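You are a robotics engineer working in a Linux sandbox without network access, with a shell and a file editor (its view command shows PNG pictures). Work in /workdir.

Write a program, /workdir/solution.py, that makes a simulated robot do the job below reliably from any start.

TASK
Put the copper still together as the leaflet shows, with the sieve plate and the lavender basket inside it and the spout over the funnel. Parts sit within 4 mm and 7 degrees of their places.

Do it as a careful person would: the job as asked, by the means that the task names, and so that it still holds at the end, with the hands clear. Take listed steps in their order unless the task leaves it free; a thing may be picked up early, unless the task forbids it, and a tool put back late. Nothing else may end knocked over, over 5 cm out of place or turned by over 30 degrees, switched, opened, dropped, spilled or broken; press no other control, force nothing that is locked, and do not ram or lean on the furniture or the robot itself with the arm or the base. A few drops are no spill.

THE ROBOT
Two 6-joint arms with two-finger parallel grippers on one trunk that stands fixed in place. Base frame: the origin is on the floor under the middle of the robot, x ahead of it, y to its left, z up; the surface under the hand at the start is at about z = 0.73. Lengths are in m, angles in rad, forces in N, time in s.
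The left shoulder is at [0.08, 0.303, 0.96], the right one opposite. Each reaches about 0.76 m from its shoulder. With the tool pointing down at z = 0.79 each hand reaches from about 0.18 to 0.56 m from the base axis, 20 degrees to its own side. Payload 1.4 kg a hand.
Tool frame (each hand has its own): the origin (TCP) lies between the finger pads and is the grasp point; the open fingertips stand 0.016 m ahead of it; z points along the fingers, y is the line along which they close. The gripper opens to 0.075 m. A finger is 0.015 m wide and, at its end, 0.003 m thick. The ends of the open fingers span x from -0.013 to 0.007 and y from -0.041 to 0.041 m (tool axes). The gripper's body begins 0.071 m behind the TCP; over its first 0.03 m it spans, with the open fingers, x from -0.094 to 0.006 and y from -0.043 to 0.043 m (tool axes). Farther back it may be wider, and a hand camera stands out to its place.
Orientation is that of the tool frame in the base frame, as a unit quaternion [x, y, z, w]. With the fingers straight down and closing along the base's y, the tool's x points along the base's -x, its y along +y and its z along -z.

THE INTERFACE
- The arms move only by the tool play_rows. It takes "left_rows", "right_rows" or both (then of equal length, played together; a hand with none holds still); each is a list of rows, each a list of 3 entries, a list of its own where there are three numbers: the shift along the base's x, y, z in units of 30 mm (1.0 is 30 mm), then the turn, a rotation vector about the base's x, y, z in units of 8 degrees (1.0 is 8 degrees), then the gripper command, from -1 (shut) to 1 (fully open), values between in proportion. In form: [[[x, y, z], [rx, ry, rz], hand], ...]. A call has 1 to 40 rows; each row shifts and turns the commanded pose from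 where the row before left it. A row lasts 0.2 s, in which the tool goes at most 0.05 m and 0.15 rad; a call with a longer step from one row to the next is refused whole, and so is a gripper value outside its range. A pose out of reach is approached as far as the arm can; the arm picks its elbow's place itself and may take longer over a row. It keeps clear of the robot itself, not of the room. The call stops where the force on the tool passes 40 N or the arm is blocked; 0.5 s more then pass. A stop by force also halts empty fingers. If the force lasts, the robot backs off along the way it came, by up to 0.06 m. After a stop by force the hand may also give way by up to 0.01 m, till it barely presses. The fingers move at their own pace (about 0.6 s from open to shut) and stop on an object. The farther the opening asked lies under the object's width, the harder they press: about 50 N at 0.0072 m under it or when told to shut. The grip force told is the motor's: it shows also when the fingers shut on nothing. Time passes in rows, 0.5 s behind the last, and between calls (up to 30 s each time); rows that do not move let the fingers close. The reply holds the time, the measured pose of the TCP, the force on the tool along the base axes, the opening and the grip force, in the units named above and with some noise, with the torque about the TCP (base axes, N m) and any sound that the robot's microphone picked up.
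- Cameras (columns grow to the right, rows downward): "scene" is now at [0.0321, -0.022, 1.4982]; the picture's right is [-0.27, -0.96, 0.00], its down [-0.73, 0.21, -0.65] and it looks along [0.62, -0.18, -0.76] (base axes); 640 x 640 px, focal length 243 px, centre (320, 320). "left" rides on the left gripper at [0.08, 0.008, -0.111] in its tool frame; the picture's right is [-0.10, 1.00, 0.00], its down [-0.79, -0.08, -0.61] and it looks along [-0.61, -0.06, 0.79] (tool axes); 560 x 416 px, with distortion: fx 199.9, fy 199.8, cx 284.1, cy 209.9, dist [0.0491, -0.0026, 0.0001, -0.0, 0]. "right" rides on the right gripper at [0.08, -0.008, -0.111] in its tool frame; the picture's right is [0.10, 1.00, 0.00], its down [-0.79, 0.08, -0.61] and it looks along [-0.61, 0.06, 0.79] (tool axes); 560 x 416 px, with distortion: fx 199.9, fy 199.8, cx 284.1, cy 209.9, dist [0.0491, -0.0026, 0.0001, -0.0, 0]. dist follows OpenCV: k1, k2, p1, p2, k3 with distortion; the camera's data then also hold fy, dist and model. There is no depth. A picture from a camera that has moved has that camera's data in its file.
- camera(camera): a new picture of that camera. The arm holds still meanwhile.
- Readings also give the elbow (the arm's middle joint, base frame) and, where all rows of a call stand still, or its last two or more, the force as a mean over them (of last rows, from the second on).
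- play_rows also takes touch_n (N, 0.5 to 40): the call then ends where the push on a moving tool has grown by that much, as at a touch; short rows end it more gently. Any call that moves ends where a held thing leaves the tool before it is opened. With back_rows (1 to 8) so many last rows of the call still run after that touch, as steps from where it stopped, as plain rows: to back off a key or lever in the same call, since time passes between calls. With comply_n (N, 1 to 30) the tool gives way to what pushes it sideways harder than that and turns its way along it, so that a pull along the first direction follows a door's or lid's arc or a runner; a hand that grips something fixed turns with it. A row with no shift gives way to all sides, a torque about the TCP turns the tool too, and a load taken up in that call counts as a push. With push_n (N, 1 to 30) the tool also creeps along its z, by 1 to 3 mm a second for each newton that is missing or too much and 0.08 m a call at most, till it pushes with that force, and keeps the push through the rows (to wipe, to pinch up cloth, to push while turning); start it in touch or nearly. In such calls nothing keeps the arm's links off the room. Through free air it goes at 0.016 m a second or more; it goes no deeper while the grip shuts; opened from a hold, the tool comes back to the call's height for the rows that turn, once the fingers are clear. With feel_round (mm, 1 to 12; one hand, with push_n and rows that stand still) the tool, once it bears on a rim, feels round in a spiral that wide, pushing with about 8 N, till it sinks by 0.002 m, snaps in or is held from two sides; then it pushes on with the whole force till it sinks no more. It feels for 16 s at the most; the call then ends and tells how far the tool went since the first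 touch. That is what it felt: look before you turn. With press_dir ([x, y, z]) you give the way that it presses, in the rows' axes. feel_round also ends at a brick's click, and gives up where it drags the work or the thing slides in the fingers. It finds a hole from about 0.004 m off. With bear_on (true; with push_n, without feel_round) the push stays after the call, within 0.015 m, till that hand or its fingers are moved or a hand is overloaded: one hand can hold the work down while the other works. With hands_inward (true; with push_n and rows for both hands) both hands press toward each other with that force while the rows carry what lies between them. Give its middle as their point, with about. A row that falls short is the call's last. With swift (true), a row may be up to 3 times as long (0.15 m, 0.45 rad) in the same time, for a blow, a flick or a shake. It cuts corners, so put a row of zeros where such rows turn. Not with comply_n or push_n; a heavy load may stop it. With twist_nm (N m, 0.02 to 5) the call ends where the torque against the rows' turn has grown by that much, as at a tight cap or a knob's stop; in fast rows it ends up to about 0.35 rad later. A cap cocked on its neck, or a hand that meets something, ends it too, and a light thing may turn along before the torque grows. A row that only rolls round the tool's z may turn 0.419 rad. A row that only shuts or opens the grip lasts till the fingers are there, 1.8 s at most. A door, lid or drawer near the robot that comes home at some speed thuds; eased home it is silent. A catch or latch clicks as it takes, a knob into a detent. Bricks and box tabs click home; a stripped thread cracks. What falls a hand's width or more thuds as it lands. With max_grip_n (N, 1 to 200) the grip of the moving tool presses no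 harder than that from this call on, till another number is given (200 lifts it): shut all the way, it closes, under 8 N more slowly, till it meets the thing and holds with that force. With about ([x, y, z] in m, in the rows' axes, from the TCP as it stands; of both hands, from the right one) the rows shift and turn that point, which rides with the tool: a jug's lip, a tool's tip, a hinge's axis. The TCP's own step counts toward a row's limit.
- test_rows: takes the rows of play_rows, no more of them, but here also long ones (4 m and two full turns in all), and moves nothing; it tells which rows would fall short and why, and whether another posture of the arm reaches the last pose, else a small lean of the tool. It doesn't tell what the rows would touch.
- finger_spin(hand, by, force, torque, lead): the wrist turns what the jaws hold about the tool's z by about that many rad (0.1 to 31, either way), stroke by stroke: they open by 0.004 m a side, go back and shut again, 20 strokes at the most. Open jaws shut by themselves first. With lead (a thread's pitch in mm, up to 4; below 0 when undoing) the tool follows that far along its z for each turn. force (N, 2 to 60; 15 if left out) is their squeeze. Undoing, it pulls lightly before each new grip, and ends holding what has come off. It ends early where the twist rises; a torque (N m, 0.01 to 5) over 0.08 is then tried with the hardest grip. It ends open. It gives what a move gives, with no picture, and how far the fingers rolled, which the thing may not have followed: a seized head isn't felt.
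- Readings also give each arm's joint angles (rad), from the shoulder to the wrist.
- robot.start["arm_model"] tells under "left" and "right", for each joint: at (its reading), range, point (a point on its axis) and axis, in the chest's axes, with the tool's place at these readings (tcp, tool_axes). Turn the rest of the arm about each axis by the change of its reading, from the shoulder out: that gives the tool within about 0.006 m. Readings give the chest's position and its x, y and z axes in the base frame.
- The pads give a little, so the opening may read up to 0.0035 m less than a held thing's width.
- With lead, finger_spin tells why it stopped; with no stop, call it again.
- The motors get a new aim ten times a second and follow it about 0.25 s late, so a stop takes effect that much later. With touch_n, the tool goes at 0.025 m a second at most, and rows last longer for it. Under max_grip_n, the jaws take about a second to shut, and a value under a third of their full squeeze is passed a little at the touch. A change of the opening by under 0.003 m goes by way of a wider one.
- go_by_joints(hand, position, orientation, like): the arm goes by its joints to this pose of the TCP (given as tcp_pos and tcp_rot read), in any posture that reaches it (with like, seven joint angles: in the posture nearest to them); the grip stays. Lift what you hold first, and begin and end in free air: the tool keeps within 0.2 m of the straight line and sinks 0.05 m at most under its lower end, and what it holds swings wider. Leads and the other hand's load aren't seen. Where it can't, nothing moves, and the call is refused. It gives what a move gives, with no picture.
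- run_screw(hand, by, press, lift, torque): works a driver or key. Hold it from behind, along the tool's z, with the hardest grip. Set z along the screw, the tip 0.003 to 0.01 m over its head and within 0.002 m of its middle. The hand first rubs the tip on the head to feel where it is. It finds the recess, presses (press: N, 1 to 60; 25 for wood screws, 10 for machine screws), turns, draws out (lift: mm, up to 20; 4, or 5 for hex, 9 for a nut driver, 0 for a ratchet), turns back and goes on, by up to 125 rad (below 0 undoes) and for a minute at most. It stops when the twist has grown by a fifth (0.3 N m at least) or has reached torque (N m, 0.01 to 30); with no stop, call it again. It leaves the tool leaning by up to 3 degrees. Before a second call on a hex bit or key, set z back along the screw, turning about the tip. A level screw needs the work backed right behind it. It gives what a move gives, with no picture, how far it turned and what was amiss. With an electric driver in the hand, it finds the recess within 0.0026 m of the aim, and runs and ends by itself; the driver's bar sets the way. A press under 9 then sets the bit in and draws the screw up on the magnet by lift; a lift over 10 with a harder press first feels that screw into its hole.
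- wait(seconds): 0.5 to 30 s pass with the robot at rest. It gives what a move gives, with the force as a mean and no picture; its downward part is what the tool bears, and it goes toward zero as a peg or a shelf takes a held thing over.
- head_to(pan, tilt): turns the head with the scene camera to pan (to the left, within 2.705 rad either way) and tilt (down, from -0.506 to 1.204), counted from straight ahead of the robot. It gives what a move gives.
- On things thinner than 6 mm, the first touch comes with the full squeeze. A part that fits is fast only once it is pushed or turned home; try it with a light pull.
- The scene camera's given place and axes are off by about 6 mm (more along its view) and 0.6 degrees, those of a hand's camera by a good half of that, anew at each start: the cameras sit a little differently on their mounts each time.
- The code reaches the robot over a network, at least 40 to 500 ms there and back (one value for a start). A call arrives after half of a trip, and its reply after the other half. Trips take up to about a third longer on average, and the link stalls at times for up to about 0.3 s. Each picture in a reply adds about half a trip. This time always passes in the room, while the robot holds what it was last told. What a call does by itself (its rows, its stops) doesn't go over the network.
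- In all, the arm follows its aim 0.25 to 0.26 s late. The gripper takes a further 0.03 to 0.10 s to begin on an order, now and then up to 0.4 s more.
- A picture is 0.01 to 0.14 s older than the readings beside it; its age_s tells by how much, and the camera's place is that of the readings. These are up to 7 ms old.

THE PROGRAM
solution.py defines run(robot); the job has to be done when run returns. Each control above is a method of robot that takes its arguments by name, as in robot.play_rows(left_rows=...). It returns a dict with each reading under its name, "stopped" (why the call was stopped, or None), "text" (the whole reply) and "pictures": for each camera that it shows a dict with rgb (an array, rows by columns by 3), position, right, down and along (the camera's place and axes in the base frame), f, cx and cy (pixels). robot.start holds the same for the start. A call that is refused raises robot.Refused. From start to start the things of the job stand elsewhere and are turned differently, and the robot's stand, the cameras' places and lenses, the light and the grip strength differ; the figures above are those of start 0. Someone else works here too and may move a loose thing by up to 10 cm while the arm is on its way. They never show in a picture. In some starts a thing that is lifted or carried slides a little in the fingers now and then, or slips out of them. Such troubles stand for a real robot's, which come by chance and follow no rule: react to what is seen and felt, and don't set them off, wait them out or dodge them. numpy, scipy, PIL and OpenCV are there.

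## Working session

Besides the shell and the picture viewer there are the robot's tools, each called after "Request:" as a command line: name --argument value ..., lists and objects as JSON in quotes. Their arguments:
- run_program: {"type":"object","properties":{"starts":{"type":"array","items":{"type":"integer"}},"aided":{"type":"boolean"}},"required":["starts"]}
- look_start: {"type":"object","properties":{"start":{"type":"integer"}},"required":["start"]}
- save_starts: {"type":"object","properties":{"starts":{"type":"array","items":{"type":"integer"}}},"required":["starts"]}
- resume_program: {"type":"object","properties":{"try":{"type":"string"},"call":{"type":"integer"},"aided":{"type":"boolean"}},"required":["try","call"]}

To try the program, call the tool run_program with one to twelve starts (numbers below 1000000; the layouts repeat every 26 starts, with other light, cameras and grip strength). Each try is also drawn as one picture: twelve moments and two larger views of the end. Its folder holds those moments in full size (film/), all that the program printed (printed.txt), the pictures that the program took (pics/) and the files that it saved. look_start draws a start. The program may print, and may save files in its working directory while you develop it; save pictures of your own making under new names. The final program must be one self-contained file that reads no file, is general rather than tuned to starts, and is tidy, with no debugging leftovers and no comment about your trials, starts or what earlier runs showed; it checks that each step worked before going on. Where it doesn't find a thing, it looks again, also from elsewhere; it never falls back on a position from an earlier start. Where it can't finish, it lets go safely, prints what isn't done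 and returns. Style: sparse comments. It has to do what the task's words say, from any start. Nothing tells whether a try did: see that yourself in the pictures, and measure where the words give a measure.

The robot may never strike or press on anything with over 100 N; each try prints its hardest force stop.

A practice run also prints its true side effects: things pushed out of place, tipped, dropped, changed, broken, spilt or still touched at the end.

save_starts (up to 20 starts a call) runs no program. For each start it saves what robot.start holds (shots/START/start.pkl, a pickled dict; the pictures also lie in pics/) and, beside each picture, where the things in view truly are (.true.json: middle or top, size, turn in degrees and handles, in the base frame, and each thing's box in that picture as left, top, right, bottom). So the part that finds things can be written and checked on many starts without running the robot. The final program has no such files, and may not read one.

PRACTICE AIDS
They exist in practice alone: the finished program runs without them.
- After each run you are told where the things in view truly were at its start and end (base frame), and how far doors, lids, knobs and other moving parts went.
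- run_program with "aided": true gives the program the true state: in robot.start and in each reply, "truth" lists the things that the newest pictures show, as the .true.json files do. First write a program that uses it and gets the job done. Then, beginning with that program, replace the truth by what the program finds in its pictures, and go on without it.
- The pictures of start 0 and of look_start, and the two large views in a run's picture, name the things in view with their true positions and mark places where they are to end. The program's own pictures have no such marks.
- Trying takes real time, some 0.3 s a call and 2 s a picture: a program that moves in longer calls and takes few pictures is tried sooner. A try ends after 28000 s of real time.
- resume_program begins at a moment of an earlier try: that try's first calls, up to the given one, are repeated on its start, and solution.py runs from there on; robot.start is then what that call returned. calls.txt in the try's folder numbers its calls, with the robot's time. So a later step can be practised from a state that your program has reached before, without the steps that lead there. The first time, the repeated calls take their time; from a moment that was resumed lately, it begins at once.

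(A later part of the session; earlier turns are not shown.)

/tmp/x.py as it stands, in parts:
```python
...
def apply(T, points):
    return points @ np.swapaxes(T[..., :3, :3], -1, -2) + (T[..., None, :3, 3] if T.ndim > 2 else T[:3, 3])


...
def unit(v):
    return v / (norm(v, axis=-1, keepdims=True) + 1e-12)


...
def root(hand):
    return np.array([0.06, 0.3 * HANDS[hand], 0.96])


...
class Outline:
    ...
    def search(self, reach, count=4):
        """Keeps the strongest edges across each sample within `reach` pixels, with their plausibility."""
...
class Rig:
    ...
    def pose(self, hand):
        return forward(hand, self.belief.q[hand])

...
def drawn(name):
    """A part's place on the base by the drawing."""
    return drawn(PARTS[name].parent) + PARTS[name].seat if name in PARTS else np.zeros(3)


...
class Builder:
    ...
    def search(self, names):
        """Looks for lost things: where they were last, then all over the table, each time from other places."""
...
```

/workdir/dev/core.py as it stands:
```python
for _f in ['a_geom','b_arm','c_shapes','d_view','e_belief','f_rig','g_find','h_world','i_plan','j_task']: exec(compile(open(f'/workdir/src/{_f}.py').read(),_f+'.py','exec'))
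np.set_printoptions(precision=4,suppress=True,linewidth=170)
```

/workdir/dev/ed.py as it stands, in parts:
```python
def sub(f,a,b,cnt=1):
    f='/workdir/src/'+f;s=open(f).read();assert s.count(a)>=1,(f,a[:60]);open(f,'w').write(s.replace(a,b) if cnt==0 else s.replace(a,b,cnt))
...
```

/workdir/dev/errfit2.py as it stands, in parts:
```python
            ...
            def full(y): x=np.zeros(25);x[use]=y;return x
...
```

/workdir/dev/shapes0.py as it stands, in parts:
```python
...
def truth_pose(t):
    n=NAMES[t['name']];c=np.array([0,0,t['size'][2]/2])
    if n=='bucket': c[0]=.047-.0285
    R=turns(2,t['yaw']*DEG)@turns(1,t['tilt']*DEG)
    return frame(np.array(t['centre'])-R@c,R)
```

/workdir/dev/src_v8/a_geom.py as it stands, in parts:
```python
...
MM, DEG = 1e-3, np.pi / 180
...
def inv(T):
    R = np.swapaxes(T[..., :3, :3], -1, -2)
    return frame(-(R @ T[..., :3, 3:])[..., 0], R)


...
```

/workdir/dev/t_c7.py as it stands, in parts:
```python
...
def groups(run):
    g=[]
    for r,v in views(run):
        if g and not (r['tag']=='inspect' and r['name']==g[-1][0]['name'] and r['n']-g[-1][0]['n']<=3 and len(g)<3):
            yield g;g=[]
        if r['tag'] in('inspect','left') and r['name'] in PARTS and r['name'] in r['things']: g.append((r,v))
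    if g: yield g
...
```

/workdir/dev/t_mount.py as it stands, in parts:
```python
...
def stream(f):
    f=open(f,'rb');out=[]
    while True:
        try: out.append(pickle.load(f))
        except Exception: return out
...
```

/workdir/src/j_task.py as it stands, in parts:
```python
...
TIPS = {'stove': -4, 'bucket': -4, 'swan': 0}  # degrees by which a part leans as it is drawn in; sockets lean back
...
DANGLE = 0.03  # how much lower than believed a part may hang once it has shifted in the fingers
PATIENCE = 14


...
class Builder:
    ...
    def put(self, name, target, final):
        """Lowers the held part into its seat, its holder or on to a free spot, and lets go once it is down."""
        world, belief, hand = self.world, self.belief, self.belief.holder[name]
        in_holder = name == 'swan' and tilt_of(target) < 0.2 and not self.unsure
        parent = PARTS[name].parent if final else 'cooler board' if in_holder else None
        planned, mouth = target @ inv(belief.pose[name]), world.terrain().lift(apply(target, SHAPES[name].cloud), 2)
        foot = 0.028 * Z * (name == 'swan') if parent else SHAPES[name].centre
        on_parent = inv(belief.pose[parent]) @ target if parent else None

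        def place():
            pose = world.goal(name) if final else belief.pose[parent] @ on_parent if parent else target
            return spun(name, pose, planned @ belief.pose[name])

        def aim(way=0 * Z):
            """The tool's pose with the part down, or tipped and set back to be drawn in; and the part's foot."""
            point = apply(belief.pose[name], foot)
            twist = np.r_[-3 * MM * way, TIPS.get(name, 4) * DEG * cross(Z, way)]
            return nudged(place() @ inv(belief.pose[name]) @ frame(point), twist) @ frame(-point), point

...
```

```bash
cd /workdir/dev; cat spy.py; sed -n 1,20p t_mount.py; sed -n 1,40p ../runs/030_start64/notes.txt
```

```text
from core import *
import pickle,time,traceback,resource
from shapes0 import NAMES,truth_pose
from show import draw
class Spy:
    def __init__(s,r): s.r=r;s.Refused=r.Refused;s.start=r.start;s.truth={};pickle.dump(r.start,open('start.pkl','wb'));s.fresh={};s.log=open('log.pkl','wb');s.absorb(r.start);s.n=0
    def absorb(s,r):
        if r.get('truth'):
            s.fresh={NAMES.get(t['name'],t['name']):t for t in r['truth']};s.truth.update(s.fresh)
    def __getattr__(s,n):
        def f(**k):
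            r=getattr(s.r,n)(**k);s.n+=1
            if n=='camera': s.absorb(r);s.last=r
            pickle.dump((n,k,{a:b for a,b in r.items() if a not in('pictures','truth')}),s.log);s.log.flush()
            return r
        return f
class Dev(Builder):
    def __init__(s,robot):
        s.spy=Spy(robot);s.out=open('notes.txt','w');s.rec=open('rec.pkl','wb');s.t0=time.time();super().__init__(s.spy)
    def look(s,c): s.last_view=super().look(c);return s.last_view
    def say(s,*a): print(*a,file=s.out,flush=True)
    def note(s,tag,name,view=None,err=None):
        B=s.belief;h=B.holder.get(name) or (view.name if view is not None and view.name in HANDS else None)
        o='%3d %-8s %-9s'%(s.spy.n,name,tag)
        if err is not None: o+=' e%s'%' '.join('%.1f'%x for x in err[:3]*1e3)+' r%.1f'%(norm(err[3:])/DEG)
        if h: o+=' F%s w%.0f'%(' '.join('%.0f'%x for x in s.rig.reading[h+'_contact_force']),s.rig.width(h)*1e3)
        if view is not None:
            par=PARTS[name].parent if name in PARTS else 'base';F=s.spy.fresh
            o+=' | '+' '.join('%s %.2f/%d'%(n[:4],*view.seen[n]) for n in (name,par) if n in view.seen)
            low=['%s %.2f/%d'%(n,*v) for n,v in view.seen.items() if v[0]<.33 and v[1]>30 and n in PARTS and n!=name]
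            if name in F and name in B.pose:
                mid=lambda n:np.array([{'bucket':.0185,'swan':-.0005}.get(n,0),0,F[n]['size'][2]/2])
                ref=par if par in F and par in B.pose and norm(np.array(F[name]['centre'])-F[par]['centre'])<.15 else None
                if ref:
                    tru=np.array(F[name]['centre'])-F[par]['centre'];bel=apply(B.world(name),mid(name))-apply(B.world(par),mid(par))
                    o+=' | true %s t%d b-t %s t%.1f'%(' '.join('%.0f'%x for x in tru*1e3),F[name]['tilt'],' '.join('%.1f'%x for x in (bel-tru)*1e3),tilt_of(B.world(name))/DEG)
                else: o+=' | abs t%d b-t %s t%.1f'%(F[name]['tilt'],' '.join('%.1f'%x for x in (apply(B.world(name),mid(name))-F[name]['centre'])*1e3),tilt_of(B.world(name))/DEG)
            if low: o+=' LOW '+', '.join(low)
            cv2.imwrite('v%03d_%s_%s.jpg'%(s.spy.n,name,tag.split()[0]),draw(view,2)[::-1,::-1] if view.name in HANDS else draw(view,2))
            pickle.dump(dict(n=s.spy.n,tag=tag,name=name,pic={k:v for k,v in s.spy.last['pictures'][view.name].items() if k!='rgb'},cam=view.name,pose=view.pose,width=view.width,q=view.q,white=view.white,things={n:B.world(n) for n in B.pose},holder=dict(B.holder),tools={h:B.tool(h) for h in HANDS},truth=dict(s.spy.fresh),seen=view.seen),s.rec);s.rec.flush()
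        s.say(o)
    def finish(s):
        F=s.spy.truth;G=truth_pose(F['base']);o=''
        for n in PARTS:
            if n not in F: continue
            c=apply(G,drawn(n)+np.array([{'bucket':.0185,'swan':-.0005}.get(n,0),0,F[n]['size'][2]/2]));e=(F[n]['centre']-c)*1e3
            y=wrap(F[n]['yaw']-F['base']['yaw'],360/PARTS[n].ways) if PARTS[n].ways else 0
            o+=' %s%.1f'%(n[:2],norm(e))+('t%d'%F[n]['tilt'] if F[n]['tilt']>1 else '')+('y%d'%y if abs(y)>1 else '')+('z%.0f'%e[2] if abs(e[2])>1.6 else '')
        s.say('999 FINAL'+o)
        print('calls',s.spy.n,'real %.0f cpu %.0f mem %d'%(time.time()-s.t0,time.process_time(),resource.getrusage(0).ru_maxrss/1e3))
def go(robot,cls=Dev):
    d=cls(robot)
    try: d.build()
    except Exception: print(traceback.format_exc()[-700:])
    d.finish()
class Dropper(Dev):
    """practice only: lets go of some parts half way, to exercise the recovery"""
    def __init__(s,robot,names):
        super().__init__(robot);s.rng=np.random.default_rng(int(robot.start['pictures']['scene']['rgb'].sum()));s.todo=set(names(s.rng));follow=s.rig.follow
        def f(hand,route,*a,**k):
            n=s.held(hand)
            if n not in s.todo: return follow(hand,route,*a,**k)
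            s.todo.discard(n);q=s.belief.q[hand];follow(hand,[q+(route[0]-q)*s.rng.uniform(.15,.7)])
            s.note('DROP at %s'%s.belief.world(n)[:3,3].round(2),n);s.rig.set_opening(hand,min(s.rig.width(hand)+.03,OPEN),still=4);s.rig.set_opening(hand,0,still=5)
            return follow(hand,route,*a,**k)
        s.rig.follow=f
from core import *
import pickle,glob
def stream(f):
    f=open(f,'rb');out=[]
    while True:
        try: out.append(pickle.load(f))
        except Exception: return out
if __name__=='__main__':
  for d in sorted(glob.glob('/workdir/runs/016*')):
    L=stream(d+'/log.pkl');R=stream(d+'/rec.pkl');res={'left':[],'right':[]}
    for r in R:
        h=r['cam']
        if h not in HANDS: continue
        k=r['n']-1
        if L[k][0]!='camera': continue
        j=k
        while h+'_tcp_pos' not in L[j][2]: j-=1
        T=frame(L[j][2][h+'_tcp_pos'],from_quaternion(L[j][2][h+'_tcp_rot']))
        p=r['pic'];u,_,v=np.linalg.svd(np.array([p['right'],p['down'],p['along']],float).T);told=frame(p['position'],u@v)
        U=told@inv(MOUNT[h]);D=inv(T)@U
 37 flask    plan right c3.2 lean 0 0 True
 39 flask    inspect   F-1 -0 2 w52 | flas 0.77/67 base 0.79/134 | abs t0 b-t -1.1 -0.3 -0.2 t0.0
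 39 flask    fault 65.52
 41 flask    hover     e0.9 0.4 54.4 r0.3 F-0 -1 -0 w52 | flas 0.76/77 base 0.69/98 | abs t0 b-t -1.2 -0.3 -0.1 t0.0
 46 flask    at grasp  e-1.2 -0.1 4.7 r0.4 F0 -0 1 w52 | flas 0.76/99 base 0.04/12 | abs t0 b-t -1.2 -0.3 -0.1 t0.0
 48 flask    shut 33.0 of 34.0 e-0.7 -0.2 0.9 r0.2
 50 flask    lifted    F1 -0 -2 w33 | flas 0.74/81 base 0.22/29 | abs t0 b-t -1.0 -0.3 -0.1 t0.1
 52 flask    over      e2.1 4.1 33.1 r0.5 F-2 0 -1 w33 | flas 0.77/81 base 0.71/185 | true -5 -93 56 t0 b-t -0.0 0.2 0.2 t0.5
 54 flask    near      e0.5 -0.5 27.3 r0.2 F-0 1 -0 w33 | flas 0.76/81 base 0.67/167 | true -7 -98 50 t0 b-t 0.5 0.8 0.4 t0.1
 58 flask    near      e-0.9 -0.9 15.7 r0.2 F1 0 -0 w33 | flas 0.76/82 base 0.62/151 | true -8 -98 38 t1 b-t 0.2 0.3 0.8 t0.2
 60 flask    aligned   e-0.2 -1.1 8.9 r0.2 F0 -0 -0 w33
 63 flask    pressed gap 0.5 of 6.1 5.7/0.7 4.5/0.6 0.5/1.3 F-0 0 1 w33
 64 flask    down      e0.8 0.2 0.2 r0.1 F-0 0 1 w33 | flas 0.68/55 base 0.66/136 | true -7 -97 23 t0 b-t 0.8 0.4 0.3 t0.1
 68 flask    left      F0 0 -0 w55 | flas 0.77/58 base 0.74/204 | true -7 -97 23 t0 b-t 0.6 0.4 0.1 t0.6
 70 flask    inspect   F1 -0 0 w55 | flas 0.73/48 base 0.78/217 | true -7 -97 23 t0 b-t 0.7 0.3 0.1 t0.5
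 70 flask    fault 0.16
 70 pillar   plan right c5.5 lean 10 10 True
 72 pillar   inspect   F1 0 -0 w37 | pill 0.69/66 base 0.72/155 | abs t0 b-t -1.4 0.5 1.0 t0.0
 72 pillar   fault 70.09
 74 pillar   hover     e0.4 0.9 70.9 r0.4 F1 -1 -0 w37 | pill 0.76/63 base 0.79/217 | abs t0 b-t -1.5 0.4 0.6 t0.0
 79 pillar   at grasp  e-1.2 0.2 6.6 r0.8 F-1 -0 0 w37 | pill 0.73/96 base 0.77/203 | abs t0 b-t -1.4 0.3 0.7 t0.0
 82 pillar   shut 17.2 of 18.0 e-0.7 0.3 -1.4 r0.3
 84 pillar   slide? 0.62 -> 0.62 [ 1.9  0.  -2.9  0.  -0.9 -0. ] F1 1 0 w17
 84 pillar   lifted    F1 1 0 w17 | pill 0.62/96 base 0.78/228 | abs t1 b-t -1.1 0.2 1.5 t1.2
 86 pillar   over      e3.4 -2.9 41.6 r0.5 F0 -1 -1 w17 | pill 0.53/99 base 0.77/344 | true 1 -38 70 t2 b-t 0.1 0.0 3.7 t0.3
 88 pillar   near      e-3.7 -1.4 31.1 r4.8 F-1 -0 -0 w17 | pill 0.57/100 base 0.77/326 | true -4 -35 59 t3 b-t 0.4 0.6 4.0 t4.8
 92 pillar   near      e-0.7 -1.2 22.8 r4.3 F0 0 0 w17 | pill 0.54/99 base 0.79/319 | true -1 -35 51 t3 b-t 0.1 0.7 3.7 t4.3
 95 pillar   aligned   e0.5 0.4 15.4 r0.2 F1 -0 1 w17
106 pillar   pressed gap 3.9 of 12.1 15.0/1.3 15.0/2.7 >15.0/1.7 >15.1/0.6 >15.0/1.2 >15.0/1.3 >14.6/1.9 >14.9/1.1 >6.2/-1.7 |4.1/1.0 3.9/3.5 F-1 -2 5 w17
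107 pillar   down      e-0.1 -0.1 4.7 r2.2 F-1 -2 5 w17 | pill 0.53/81 base 0.75/300 | true -4 -34 32 t3 b-t 0.2 -0.4 4.7 t1.9
110 pillar   near      e13.9 8.1 41.0 r5.6 F-1 0 -1 w17 | pill 0.50/95 base 0.80/331 | true 9 -30 69 t8 b-t 0.1 0.3 3.8 t5.5
117 pillar   near      e3.4 1.5 21.3 r5.1 F0 0 0 w17 | pill 0.53/98 base 0.78/327 | true -2 -36 49 t8 b-t 0.4 0.1 4.2 t5.1
119 pillar   aligned   e0.6 -1.4 15.8 r0.8 F-0 -0 1 w17
134 pillar   pressed gap 3.6 of 12.1 15.5/1.2 15.3/2.7 >15.4/2.3 >15.3/2.0 >15.4/1.4 >15.4/1.4 >15.5/1.3 >15.1/0.7 >15.2/0.6 >14.9/0.0 |12.7/-0.8 9.7/-0.5 5.9/-0.6 3.9/2.2 3.6/3.1 F-1 2 4 w17
135 pillar   down      e-0.7 -0.6 5.1 r0.3 F-1 2 4 w17 | pill 0.53/80 base 0.75/314 | true -4 -36 32 t2 b-t 0.7 0.4 5.2 t0.2
138 pillar   near      e-14.6 -6.1 28.6 r4.7 F0 0 -1 w17 | pill 0.56/97 base 0.79/329 | true -16 -39 56 t4 b-t 0.5 0.6 4.6 t4.6
143 pillar   near      e0.9 -4.1 19.2 r4.1 F0 -0 -0 w17 | pill 0.53/98 base 0.79/316 | true -3 -37 47 t6 b-t 0.5 0.6 4.2 t4.0
149 pillar   aligned   e1.7 -0.9 16.1 r1.0 F0 0 5 w17
161 pillar   pressed gap 14.8 of 12.1 15.8/1.1 15.6/3.0 >15.8/0.5 >15.5/0.7 >15.3/1.2 >15.3/-0.0 >15.3/1.9 >15.2/-0.2 >15.6/0.2 >14.8/0.7 |15.0/0.6 14.8/3.5 F1 -1 8 w17
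165 pillar   near      e-10.1 7.2 37.7 r8.1 F-1 0 -1 w17 | pill 0.57/87 base 0.79/342 | true -9 -31 67 t6 b-t 0.8 0.1 2.4 t8.1
```

```bash
cd /workdir/dev; export OMP_NUM_THREADS=1 OPENBLAS_NUM_THREADS=1; cat > t_bias2.py <<'E'
from spy import *
from t_mount import stream
import glob,sys,re
rows=collections.defaultdict(list)
for d in sorted(sum((glob.glob('/workdir/runs/'+p) for p in sys.argv[1:]),[])):
    if not glob.glob(d+'/rec.pkl'): continue
    R=stream(d+'/rec.pkl');F={}
    N=open(d+'/notes.txt').read().splitlines()
    for i,r in enumerate(R):
        F.update(r['truth']);r['F']=dict(F)
    for i,r in enumerate(R):
        n=r['name']
        if r['tag']!='left' or R[i-1]['tag']!='down' or n in('bucket','swan'): continue
        p=PARTS[n].parent;h=r['cam']
        def rel(r):
            F=r['F'];B=r['things']
            if n not in B or p not in B: return np.full(2,np.nan),np.full(2,np.nan)
            G=truth_pose(F['base'])
            pc=F[p]['centre'] if p not in('base','bucket','swan') else apply(G,drawn(n)) if p=='base' else F[{'bucket':'pillar','swan':'helmet'}[p]]['centre']
            return (np.array(F[n]['centre'])-pc)[:2]*1e3,(apply(B[n],SHAPES[n].centre)-apply(B[p],PARTS[n].seat))[:2]*1e3
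        t0,b0=rel(R[i-1]);t1,b1=rel(r)
        if not norm(t1)<6: continue
        out=unit((r['things'][n][:3,3]-root(h))[:2]);A=np.array([out,[-out[1],out[0]]])
        k=max(j for j,l in enumerate(N) if ' aligned' in l and int(l.split()[0])<r['n'])
        e=np.array([float(x) for x in re.search(r' e(\S+) (\S+)',N[k]).groups()])
        drag='>' in N[k+1]
        rows[n,h,drag].append(np.r_[A@e,A@t0,A@b0,A@t1,A@b1])
for n,v in sorted(rows.items()):
    v=np.array(v)
    if len(v)>2: print('%-12s %-5s %d %2d'%(*n,len(v)),*['%s %4.1f %4.1f (%.1f %.1f)'%(k,*v[:,2*i:2*i+2].mean(0),*v[:,2*i:2*i+2].std(0)) for i,k in enumerate(('al','down','bel','left','bel'))])
E
python t_bias2.py '02[3-9]*' '030*'
```

```text
basket       left  0 21 al -0.2 -0.1 (0.7 0.7) down  0.5  0.1 (0.7 0.6) bel  0.4  0.0 (0.8 0.4) left  0.4  0.0 (0.7 0.6) bel  0.2 -0.1 (0.4 0.4)
basket       right 0 20 al -0.2 -0.2 (0.6 0.8) down  0.7  0.2 (0.4 0.6) bel  0.6  0.5 (0.5 0.4) left  0.7  0.2 (0.4 0.6) bel  0.6  0.4 (0.3 0.3)
boiler       left  0 37 al -0.0 -0.4 (0.6 0.7) down  0.6 -0.2 (0.8 0.6) bel  0.3 -0.1 (0.8 0.5) left  0.5 -0.1 (0.5 0.6) bel  0.3  0.1 (0.4 0.4)
boiler       right 0  4 al  0.3 -0.5 (0.4 0.4) down  0.7 -0.1 (0.4 0.2) bel  0.2 -0.1 (0.3 0.1) left  0.7  0.0 (0.8 0.3) bel  0.3 -0.0 (0.3 0.3)
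burner       left  0 18 al -0.2 -0.2 (0.9 0.6) down  0.2 -0.3 (0.7 0.6) bel  0.3 -0.3 (0.5 0.5) left  0.3 -0.3 (0.6 0.6) bel  0.4 -0.4 (0.5 0.4)
burner       right 0 24 al -0.2 -0.7 (0.6 0.5) down  0.0 -0.5 (0.7 0.8) bel -0.1 -0.5 (0.5 0.5) left -0.1 -0.4 (0.7 0.7) bel -0.3 -0.5 (0.5 0.5)
coil         right 0 40 al -0.2  0.2 (0.6 0.8) down  1.0  0.0 (1.0 0.8) bel  0.9  0.5 (0.6 0.6) left  0.9  0.2 (0.8 0.7) bel  1.4  0.4 (0.5 0.7)
column       left  0 18 al  0.1 -0.1 (0.5 0.7) down  0.2  0.0 (0.6 0.6) bel -0.1  0.1 (0.5 0.3) left  0.3  0.1 (0.6 0.6) bel -0.0  0.1 (0.5 0.3)
column       right 0 23 al -0.1 -0.0 (0.4 0.7) down  0.3  0.4 (0.5 0.7) bel  0.5  0.4 (0.4 0.5) left  0.3  0.3 (0.6 0.7) bel  0.4  0.4 (0.4 0.4)
flask        left  0  4 al -0.1 -0.1 (0.7 0.5) down  0.4 -0.5 (0.7 0.8) bel  0.5 -0.6 (0.4 0.4) left  0.3 -0.4 (0.2 0.7) bel  0.4 -0.2 (0.3 0.6)
flask        right 0 40 al -0.3  0.1 (0.8 0.8) down  0.4 -0.2 (1.0 0.7) bel  0.4  0.2 (0.8 0.5) left  0.5 -0.2 (0.9 0.7) bel  0.5  0.2 (0.6 0.4)
funnel       right 0 44 al -0.1  0.3 (0.7 0.7) down  0.6  0.2 (1.0 0.8) bel  0.7  0.3 (0.7 0.8) left  0.4  0.3 (0.9 0.8) bel  0.3  0.2 (0.6 0.7)
helmet       left  0 18 al -0.2 -0.3 (0.5 0.4) down  0.6 -0.3 (0.5 0.7) bel -0.1  0.0 (0.4 0.4) left  0.4 -0.2 (0.5 0.6) bel -0.1  0.1 (0.6 0.4)
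helmet       right 0 24 al -0.1 -0.3 (0.4 0.5) down  0.6  0.1 (0.8 0.7) bel  0.4  0.1 (0.8 0.6) left  0.4  0.1 (0.7 0.7) bel -0.2  0.0 (0.7 0.5)
pillar       right 0 10 al -0.2  0.1 (1.0 0.8) down  0.1 -0.1 (0.7 0.3) bel  0.1 -0.1 (0.4 0.3) left  0.0 -0.1 (0.4 0.4) bel  0.0 -0.2 (1.9 0.7)
pillar       right 1 35 al -0.0  0.2 (0.8 0.9) down -0.1  0.4 (0.7 0.7) bel  0.5  0.3 (0.9 0.5) left  0.1  0.0 (0.5 0.5) bel -0.2  0.2 (0.8 0.4)
sieve        left  0 16 al -0.3 -0.1 (0.7 0.4) down  0.3  0.1 (0.7 0.7) bel  0.4 -0.2 (0.4 0.4) left  0.1 -0.0 (0.8 0.6) bel  0.8 -0.3 (0.4 0.5)
sieve        right 0 25 al  0.0 -0.5 (0.5 0.5) down  0.4  0.0 (0.7 0.6) bel  0.7  0.1 (0.5 0.5) left  0.4 -0.0 (0.7 0.5) bel  1.1  0.3 (0.5 0.4)
stove        left  0 33 al -0.5 -0.5 (1.1 0.7) down  0.5 -0.4 (0.8 0.7) bel  0.4 -0.4 (0.5 0.5) left  0.6 -0.4 (0.8 0.7) bel  0.5 -0.4 (0.5 0.5)
stove        right 0 11 al -0.5 -0.1 (1.2 0.6) down  0.9 -0.1 (0.8 0.6) bel  0.4 -0.1 (0.4 0.4) left  0.8 -0.1 (0.4 0.5) bel  0.6 -0.1 (0.3 0.4)
thermometer  left  0  6 al -0.2  0.7 (0.4 0.6) down  1.0  0.7 (0.8 1.0) bel  0.2  0.0 (0.4 0.4) left  0.5  0.3 (1.0 0.8) bel -0.5 -0.1 (0.5 0.4)
thermometer  right 0 32 al -0.1  0.4 (0.5 0.9) down  0.8  0.5 (0.9 0.7) bel  0.1 -0.0 (0.4 0.5) left  0.2  0.5 (0.7 0.7) bel -0.6  0.2 (0.7 0.5)
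```

```bash
cd /workdir/dev; export OMP_NUM_THREADS=1 OPENBLAS_NUM_THREADS=1; cp -r ../src src_v9; python - <<'E'
from ed import *
sub(J,"PATIENCE = 14\n","CREEP = 0.45 * MM  # how far a hand strays from its shoulder while it sets something down\nPATIENCE = 14\n")
sub(J,"""        on_parent = inv(belief.pose[parent]) @ target if parent else None
""","""        on_parent = inv(belief.pose[parent]) @ target if parent else None
        creep = CREEP * unit((target[:3, 3] - root(hand)) * (1, 1, 0))
""")
sub(J,"twist = np.r_[-3 * MM * way, TIPS","twist = np.r_[-3 * MM * way - creep, TIPS")
E
python mk.py /workdir/solution.py; cd ..; python -m pyflakes solution.py 2>&1 | head; cat src/a_geom.py src/b_arm.py | head -440
```

```text
2622 lines; 0 over 120
python3.13: No module named pyflakes
"""Assembles the copper still: model-based vision, self-calibration, regrasp planning and guarded insertion."""
import collections
import contextlib
import copy
import functools
import itertools

import cv2
import numpy as np
from scipy.sparse.csgraph import dijkstra
from scipy.spatial import ConvexHull

cv2.setNumThreads(1)
MM, DEG = 1e-3, np.pi / 180
X, Y, Z = np.eye(3)
TABLE = 0.73
norm = np.linalg.norm


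# ---------------------------------------------------------------- geometry

def rot(vector):
    return cv2.Rodrigues(np.asarray(vector, float))[0]


def rotvec(R):
    axis = np.array([R[2, 1] - R[1, 2], R[0, 2] - R[2, 0], R[1, 0] - R[0, 1]]) / 2
    sine, cosine = norm(axis), (R[0, 0] + R[1, 1] + R[2, 2] - 1) / 2
    if sine < 1e-6:
        return axis if cosine > 0 else cv2.Rodrigues(np.ascontiguousarray(R[:3, :3]))[0].ravel()
    return axis * np.arctan2(sine, cosine) / sine


def turns(axis, angles):
    """Rotation matrices about the x, y or z axis (0, 1, 2) for an array of angles."""
    c, s = np.cos(angles), np.sin(angles)
    i, j = (axis + 1) % 3, (axis + 2) % 3
    R = np.zeros(np.shape(angles) + (3, 3))
    R[..., axis, axis], R[..., i, i], R[..., j, j], R[..., i, j], R[..., j, i] = 1, c, c, -s, s
    return R


def spins(count, period=2 * np.pi):
    return turns(2, np.arange(count) * period / count)


def frame(p=(0, 0, 0), R=np.eye(3)):
    T = np.zeros(np.broadcast_shapes(np.shape(p)[:-1], np.shape(R)[:-2]) + (4, 4))
    T[..., :3, :3], T[..., :3, 3], T[..., 3, 3] = R, p, 1
    return T


def flat(x, y, z, yaw=0.0):
    return frame((x, y, z), turns(2, yaw))


def inv(T):
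    R = np.swapaxes(T[..., :3, :3], -1, -2)
    return frame(-(R @ T[..., :3, 3:])[..., 0], R)


def apply(T, points):
    return points @ np.swapaxes(T[..., :3, :3], -1, -2) + (T[..., None, :3, 3] if T.ndim > 2 else T[:3, 3])


def shifted(T, by):
    return frame(T[..., :3, 3] + by, T[..., :3, :3])


def nudged(T, twist):
    return frame(T[:3, 3] + twist[:3], rot(twist[3:]) @ T[:3, :3])


def difference(A, B):
    return np.r_[A[:3, 3] - B[:3, 3], rotvec(A[:3, :3] @ B[:3, :3].T)]


def unit(v):
    return v / (norm(v, axis=-1, keepdims=True) + 1e-12)


def cross(a, b):
    return a[..., [1, 2, 0]] * b[..., [2, 0, 1]] - a[..., [2, 0, 1]] * b[..., [1, 2, 0]]


def dot(a, b):
    return np.einsum('...i,...i->...', a, b)


def skew(v):
    return np.array([[0, -v[2], v[1]], [v[2], 0, -v[0]], [-v[1], v[0], 0]])


def lever(p):
    """Turns a twist about the point p into a twist about the origin."""
    A = np.eye(6)
    A[:3, 3:] = skew(p)
    return A


def aligning(a, b):
    """The smallest rotation that takes the direction a to b."""
    axis = cross(a, b)
    if norm(axis) < 1e-9:
        return np.eye(3) if a @ b > 0 else rot(np.pi * unit(cross(a, a[[1, 2, 0]] + 0.1 * X)))
    return rot(unit(axis) * np.arctan2(norm(axis), a @ b))


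def tilt_of(T):
    return np.arccos(np.clip(T[..., 2, 2], -1, 1))


def yaw_of(T):
    return np.arctan2(T[..., 1, 0] - T[..., 0, 1], T[..., 0, 0] + T[..., 1, 1])


def wrap(angle, period=2 * np.pi):
    return (angle + period / 2) % period - period / 2


def spread(lengths, step):
    """Evenly spaced samples on several curves: the curve of each sample and its fraction along it."""
    counts = np.ceil(np.asarray(lengths) / step).astype(int)
    which = np.repeat(np.arange(len(counts)), counts)
    return which, (np.arange(len(which)) - (np.cumsum(counts) - counts)[which] + 0.5) / counts[which]


def segment_distance(points, a, b):
    """Distances from points (..., n, 3) to segments (..., m, 3), as (..., n, m)."""
    d, p = (b - a)[..., None, :, :], points[..., None, :] - a[..., None, :, :]
    t = np.clip(dot(p, d) / (dot(d, d) + 1e-12), 0, 1)
    return norm(p - t[..., None] * d, axis=-1)


ANY, COPPER, BRASS, BLUE, PURPLE, BLACK, WHITE, STEEL, PINE, WALNUT, GREY, GREEN = range(12)


def edge_rows(point, tangent, side, lift, near, far, tag):
    """Edge samples: place, direction, the side facing away from colour `near`, a way off the surface, colours."""
    rows = np.empty((len(point), 15))
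    rows[:, :3], rows[:, 3:6], rows[:, 6:9], rows[:, 9:12] = point, tangent, side, lift
    rows[:, 12], rows[:, 13], rows[:, 14] = near, far, tag
    return rows


class Lathe:
    """A solid of revolution. Profile in mm, from the bottom outwards and up; a third entry changes the colour."""

    def __init__(self, profile, at=(0, 0, 0), vague=()):
        self.at, self.vague = np.array(at) * MM, list(vague)
        self.rz = np.array([p[:2] for p in profile], float) * MM
        colours = itertools.accumulate(profile[1:-1], lambda c, p: p[2] if p[2:] else c, initial=profile[0][2])
        self.colour = np.array(list(colours))
        self.length = norm(np.diff(self.rz, axis=0), axis=1)
        self.along = np.diff(self.rz, axis=0) / self.length[:, None]
        self.normal = self.along[:, ::-1] * (1, -1)
        self.offset = dot(self.normal, self.rz[:-1])

    @staticmethod
    def swept(rz, phi):
        return np.stack([rz[:, 0] * np.cos(phi), rz[:, 0] * np.sin(phi), rz[:, 1]], 1)

    def edges(self, eye, step):
        eye = eye - self.at
        rho, phi0 = np.hypot(*eye[:2]) + 1e-9, np.arctan2(eye[1], eye[0])
        cosine = (self.offset - self.normal[:, 1] * eye[2]) / (self.normal[:, 0] * rho + 1e-12)
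        k, t = spread(self.length * (abs(cosine) < 1) * (self.length > 0.4 * step), step)
        phi = phi0 + np.r_[np.arccos(cosine[k]), -np.arccos(cosine[k])]
        k, t = np.tile(k, 2), np.tile(t, 2)
        out = self.swept(self.normal[k], phi)
        flanks = edge_rows(self.swept(self.rz[k] + self.along[k] * (t * self.length[k])[:, None], phi) + self.at,
                           self.swept(self.along[k], phi), out, out, self.colour[k], ANY, k + t)
        radii = self.rz[1:-1, 0].copy()
        radii[[v - 1 for v in self.vague]] = 0
        k, t = spread(2 * np.pi * radii, step)
        phi = phi0 + 2 * np.pi * t
        point = self.swept(self.rz[k + 1], phi)
        n0, n1 = self.swept(self.normal[k], phi), self.swept(self.normal[k + 1], phi)
        front0, front1 = dot(n0, eye - point) > 0, dot(n1, eye - point) > 0
        c0, c1 = self.colour[k], self.colour[k + 1]
        both = front0 & front1
        keep = (both & ((dot(n0, n1) < 0.6) | (c0 != c1) | (k == 0))) | (
            (front0 != front1) & (dot(self.normal[k], self.along[k + 1]) < 0))
        side = np.where(both[:, None], self.swept(self.along[k] + self.along[k + 1], phi), n0 + n1)
        rims = edge_rows(point + self.at, np.stack([-np.sin(phi), np.cos(phi), 0 * phi], 1), side, unit(n0 + n1),
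                         np.where(front0, c0, c1), np.where(both, c1, ANY), k + 1)
        return np.vstack([flanks, rims[keep]])

    def hides(self, eye, points):
        o, d = eye - self.at, points - eye
        nr, nz = self.normal.T
        c, dz = self.offset - nz * o[2], nz * d[:, 2:]
        dd, od, oo = dot(d[:, :2], d[:, :2])[:, None], (d[:, :2] @ o[:2])[:, None], o[:2] @ o[:2]
        a, b = nr ** 2 * dd - dz ** 2 + 1e-18, nr ** 2 * od + dz * c
        disc = c * c * dd + 2 * c * dz * od + dz * dz * oo - nr ** 2 * (oo * dd - od * od)
        root = abs(nr) * np.sqrt(np.maximum(disc, 0))
        t = np.array([-b - root, -b + root]) / a
        r = np.sqrt(np.maximum(oo + t * (2 * od + t * dd), 0)) - self.rz[:-1, 0]
        z = o[2] + t * d[:, 2:] - self.rz[:-1, 1]
        s = r * self.along[:, 0] + z * self.along[:, 1]
        return ((t > 0) & (t < 1) & (s >= 0) & (s <= self.length) & (abs(r * nr + z * nz) < 1e-6)).any((0, 2))

    def cloud(self, step):
        k, t = spread(self.length, step)
        rz = np.vstack([self.rz[k] + self.along[k] * (t * self.length[k])[:, None], self.rz[1:-1]])
        k, t = spread(2 * np.pi * rz[:, 0], step)
        return self.swept(rz[k], 2 * np.pi * t) + self.at


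class Hull:
    """A convex solid from its corners in mm."""

    def __init__(self, corners, colour, crease=0.6):
        self.corners, self.colour, self.crease = np.array(corners, float) * MM, colour, crease
        hull = ConvexHull(self.corners)
        self.triangles, planes = hull.simplices, hull.equations
        self.planes = planes[np.unique(planes.round(6), axis=0, return_index=True)[1]]
        pairs = [(f, g) for f, near in enumerate(hull.neighbors) for g in near
                 if f < g and planes[f, :3] @ planes[g, :3] < 0.99999]
        self.ends = np.array([np.intersect1d(*hull.simplices[[f, g]]) for f, g in pairs])
        self.faces = planes[np.array(pairs), :3]

    def edges(self, eye, step):
        a, b = self.corners[self.ends.T]
        front = dot(self.faces, (eye - a)[:, None]) > 0
        both = front.all(1)
        keep = np.where(both, dot(self.faces[:, 0], self.faces[:, 1]) < self.crease, front.any(1))
        k, t = spread(norm(b - a, axis=1) * keep, step)
        out = unit(self.faces.sum(1))[k]
        side = np.where(both[k, None], (self.faces[:, 1] - self.faces[:, 0])[k], out)
        return edge_rows(a[k] + (b - a)[k] * t[:, None], unit(b - a)[k], side, out, self.colour,
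                         np.where(both[k], self.colour, ANY), k + t)

    def hides(self, eye, points):
        rate = (points - eye) @ self.planes[:, :3].T
        t = -(self.planes[:, :3] @ eye + self.planes[:, 3]) / (rate + 1e-15)
        return np.where(rate < 0, t, 0).max(1, initial=0) < np.where(rate >= 0, t, 1).min(1, initial=1)

    def distance(self, points):
        return (points @ self.planes[:, :3].T + self.planes[:, 3]).max(-1)

    def cloud(self, step):
        points = []
        for a, b, c in self.corners[self.triangles]:
            a, b, c = max([(a, b, c), (b, c, a), (c, a, b)], key=lambda t: -norm(t[1] - t[2]))
            for s in np.linspace(0, 1, int(max(norm(b - a), norm(c - a)) / step) + 2):
                points.append(np.linspace(a + s * (b - a), a + s * (c - a), int(s * norm(b - c) / step) + 2))
        return np.vstack(points)


def box(x, y, z, colour):
    return Hull(list(itertools.product(x, y, z)), colour)


class Tube:
    """A round tube along a path in mm."""

    def __init__(self, path, radius, colour):
        self.path, self.radius, self.colour = np.array(path, float) * MM, radius * MM, colour

    def samples(self, step):
        d = np.diff(self.path, axis=0)
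        k, t = spread(norm(d, axis=1), step)
        return self.path[k] + d[k] * t[:, None], unit(d)[k], k + t

    def edges(self, eye, step):
        centre, tangent, tag = self.samples(step)
        out = unit(cross(tangent, eye - centre))
        return np.vstack([edge_rows(centre + s * self.radius * out, tangent, s * out, s * out, self.colour, ANY, tag)
                          for s in (1, -1)])

    def hides(self, eye, points):
        centres = self.samples(0.7 * self.radius)[0]
        return segment_distance(centres, np.broadcast_to(eye, points.shape), points).min(0) < self.radius

    def cloud(self, step):
        centre, tangent, _ = self.samples(step)
        u = unit(cross(tangent, Y + 0.01 * X))
        v = cross(tangent, u)
        return np.vstack([centre + self.radius * (np.cos(a) * u + np.sin(a) * v) for a in np.arange(8) * np.pi / 4])


class Mark:
    """A closed outline on a level face, anticlockwise in mm: the rim of a hole or a label."""

    def __init__(self, outline, z, inside, outside):
        self.path = np.array([(*p, z) for p in list(outline) + [outline[0]]], float) * MM
        self.colour, self.outside = inside, outside

    def edges(self, eye, step):
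        d = np.diff(self.path, axis=0)
        run = np.r_[0, np.cumsum(norm(d, axis=1))]
        place = np.interp(spread(run[-1:], step)[1] * run[-1], run, np.arange(len(run)))
        k = place.astype(int)
        return edge_rows(self.path[k] + d[k] * (place - k)[:, None], unit(d)[k], cross(unit(d)[k], Z), Z,
                         self.colour, self.outside, place)

    def hides(self, eye, points):
        return np.zeros(len(points), bool)

    def cloud(self, step):
        return self.path


def circle(x, y, r):
    return [(x + r * np.cos(a), y + r * np.sin(a)) for a in np.arange(48) * np.pi / 24]


def rectangle(x, y, a, b):
    return [(x - a, y - b), (x + a, y - b), (x + a, y + b), (x - a, y + b)]


def thinned(points, step):
    return points[np.unique(np.floor(points / step).astype(int), axis=0, return_index=True)[1]]


class Shape:
    def __init__(self, *pieces, step=3 * MM):
        self.pieces, clouds = pieces, [p.cloud(step) for p in pieces]
        self.cloud = thinned(np.vstack(clouds), 0.8 * step)
        self.centre = (self.cloud.min(0) + self.cloud.max(0)) / 2
        self.radius = norm(self.cloud - self.centre, axis=1).max() + step / 2
        self.girth = np.median(np.ptp(self.cloud, axis=0))
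        hulls = [ConvexHull(np.vstack([c, c - 0.1 * MM * Z]) if isinstance(p, Mark) else c)
                 for p, c in zip(pieces, clouds)]
        self.hulls, self.planes = [h.points[h.vertices] for h in hulls], [h.equations for h in hulls]
        self.colours = {int(c) for p in pieces for c in np.ravel(p.colour)}

    def distance(self, points):
        """Roughly how far points lie outside the convex pieces."""
        return np.min([(points @ planes[:, :3].T + planes[:, 3]).max(-1) for planes in self.planes], 0)

    def hides(self, eye, points):
        hidden = np.zeros(len(points), bool)
        near = np.flatnonzero(segment_distance(self.centre[None], np.broadcast_to(eye, points.shape), points)[0]
                              < self.radius)
        if len(near):
            hidden[near] = np.any([p.hides(eye, points[near]) for p in self.pieces], 0)
        return hidden

    def edges(self, eye, step):
        parts = [p.edges(eye, step) for p in self.pieces]
        rows = np.vstack(parts)
        rows[:, 14] += 100 * np.repeat(np.arange(len(parts)), [len(p) for p in parts])
        return rows[~self.hides(eye, rows[:, :3] + 0.25 * MM * rows[:, 9:12])]


# ---------------------------------------------------------------- the arms

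HANDS = {'left': 1, 'right': -1}
DOWN = np.diag([-1.0, 1.0, -1.0])
UPPER_ARM, FOREARM, WRIST, TOOL = 0.264, np.array([0.245, 0, 0.06]), 0.074, np.array([0.044, 0, 0.1663])
LOWEST = np.array([-2.5, -1.53, 0.035, -1.535, -1.535, -2.059])
HIGHEST = np.array([2.5, 2.05, 3.05, 1.535, 1.535, 2.059])
OPEN = 0.075


def other(hand):
    return 'left' if hand == 'right' else 'right'


def root(hand):
    return np.array([0.06, 0.3 * HANDS[hand], 0.96])


def chain(hand, q):
    """For joint angles (..., 6): a point on each joint's axis, the axes and the tool's pose."""
    swing = turns(2, q[..., 0])
    shoulder = root(hand) + 0.02 * swing[..., 0]
    elbow = shoulder + UPPER_ARM * (swing @ turns(1, q[..., 1]))[..., 2]
    pitch = elbow + swing @ turns(1, q[..., 1] + q[..., 2] - np.pi / 2) @ FOREARM
    link = swing @ turns(1, q[..., 1:4].sum(-1) - np.pi)
    wrist = pitch - WRIST * link[..., 2]
    flange = link @ turns(0, q[..., 4])
    R = flange @ turns(2, q[..., 5]) @ DOWN
    points = np.stack([root(hand) + 0 * wrist, shoulder, elbow, pitch, wrist, wrist], -2)
    axes = np.stack([swing[..., 2], swing[..., 1], swing[..., 1], swing[..., 1], link[..., 0], flange[..., 2]], -2)
    return points, axes, frame(wrist + R @ TOOL, R)


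def forward(hand, q):
    return chain(hand, q)[2]


def inverse(hand, T):
    """Joint angles for tool poses (..., 4, 4) and how far they are from the nearest limit (below 0: out of reach)."""
    wrist = T[..., :3, 3] - T[..., :3, :3] @ TOOL - root(hand)
    swing = np.arctan2(wrist[..., 1], wrist[..., 0])
    M = turns(2, -swing) @ T[..., :3, :3] @ DOWN
    pitch = np.arctan2(M[..., 0, 2], M[..., 2, 2])
    r = np.hypot(wrist[..., 0], wrist[..., 1]) - 0.02 + WRIST * np.sin(pitch)
    z = wrist[..., 2] + WRIST * np.cos(pitch)
    fore = norm(FOREARM)
    cosine = (r * r + z * z - UPPER_ARM ** 2 - fore ** 2) / (2 * UPPER_ARM * fore)
    bend = np.arccos(np.clip(cosine, -1, 1))
    shoulder = np.arctan2(r, z) - np.arctan2(fore * np.sin(bend), UPPER_ARM + fore * np.cos(bend))
    elbow = bend + np.arctan2(FOREARM[2], FOREARM[0])
    q = np.stack([swing, shoulder, elbow, pitch + np.pi - shoulder - elbow,
                  -np.arcsin(np.clip(M[..., 1, 2], -1, 1)), np.arctan2(M[..., 1, 0], M[..., 1, 1])], -1)
    return q, np.minimum(np.minimum(q - LOWEST, HIGHEST - q).min(-1), (bend - 0.4) / 2)


def sag(hand, q):
    """Columns for the ways an arm yields: joints 2 to 6 to gravity, and the elbow when it is nearly straight."""
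    points, axes, T = chain(hand, q)
    torque = dot(cross(points[4] + T[:3, :3] @ (0.01, 0, 0.06) - points, -Z), axes)
    for j, mass in enumerate((0.6, 0.5, 0.3)):
        torque[:j + 2] += mass * dot(cross(points[j + 1:j + 3].mean(0) - points, -Z), axes)[:j + 2]
    return np.c_[np.diag(torque)[:, 1:], np.array([0, -0.5, 1, -0.5, 0, 0]) / (abs(q[2] - 0.24) ** 3 + 0.05)]


def pointing(azimuth, lean):
    """The tool leaning away from straight down towards an azimuth, its fingers closing level."""
    return turns(2, azimuth) @ turns(1, -np.asarray(lean)) @ DOWN


def camera_mount(side):
    axes = np.array([[-0.0973 * side, 0.9953, 0], [-0.7877, -0.0769 * side, -0.6113],
                     [-0.6084, -0.0597 * side, 0.7914]])
    u, _, v = np.linalg.svd(axes.T)
    return frame((0.080, 0.008 * side, -0.1113), u @ v)


MOUNT = {hand: camera_mount(side) for hand, side in HANDS.items()}
```

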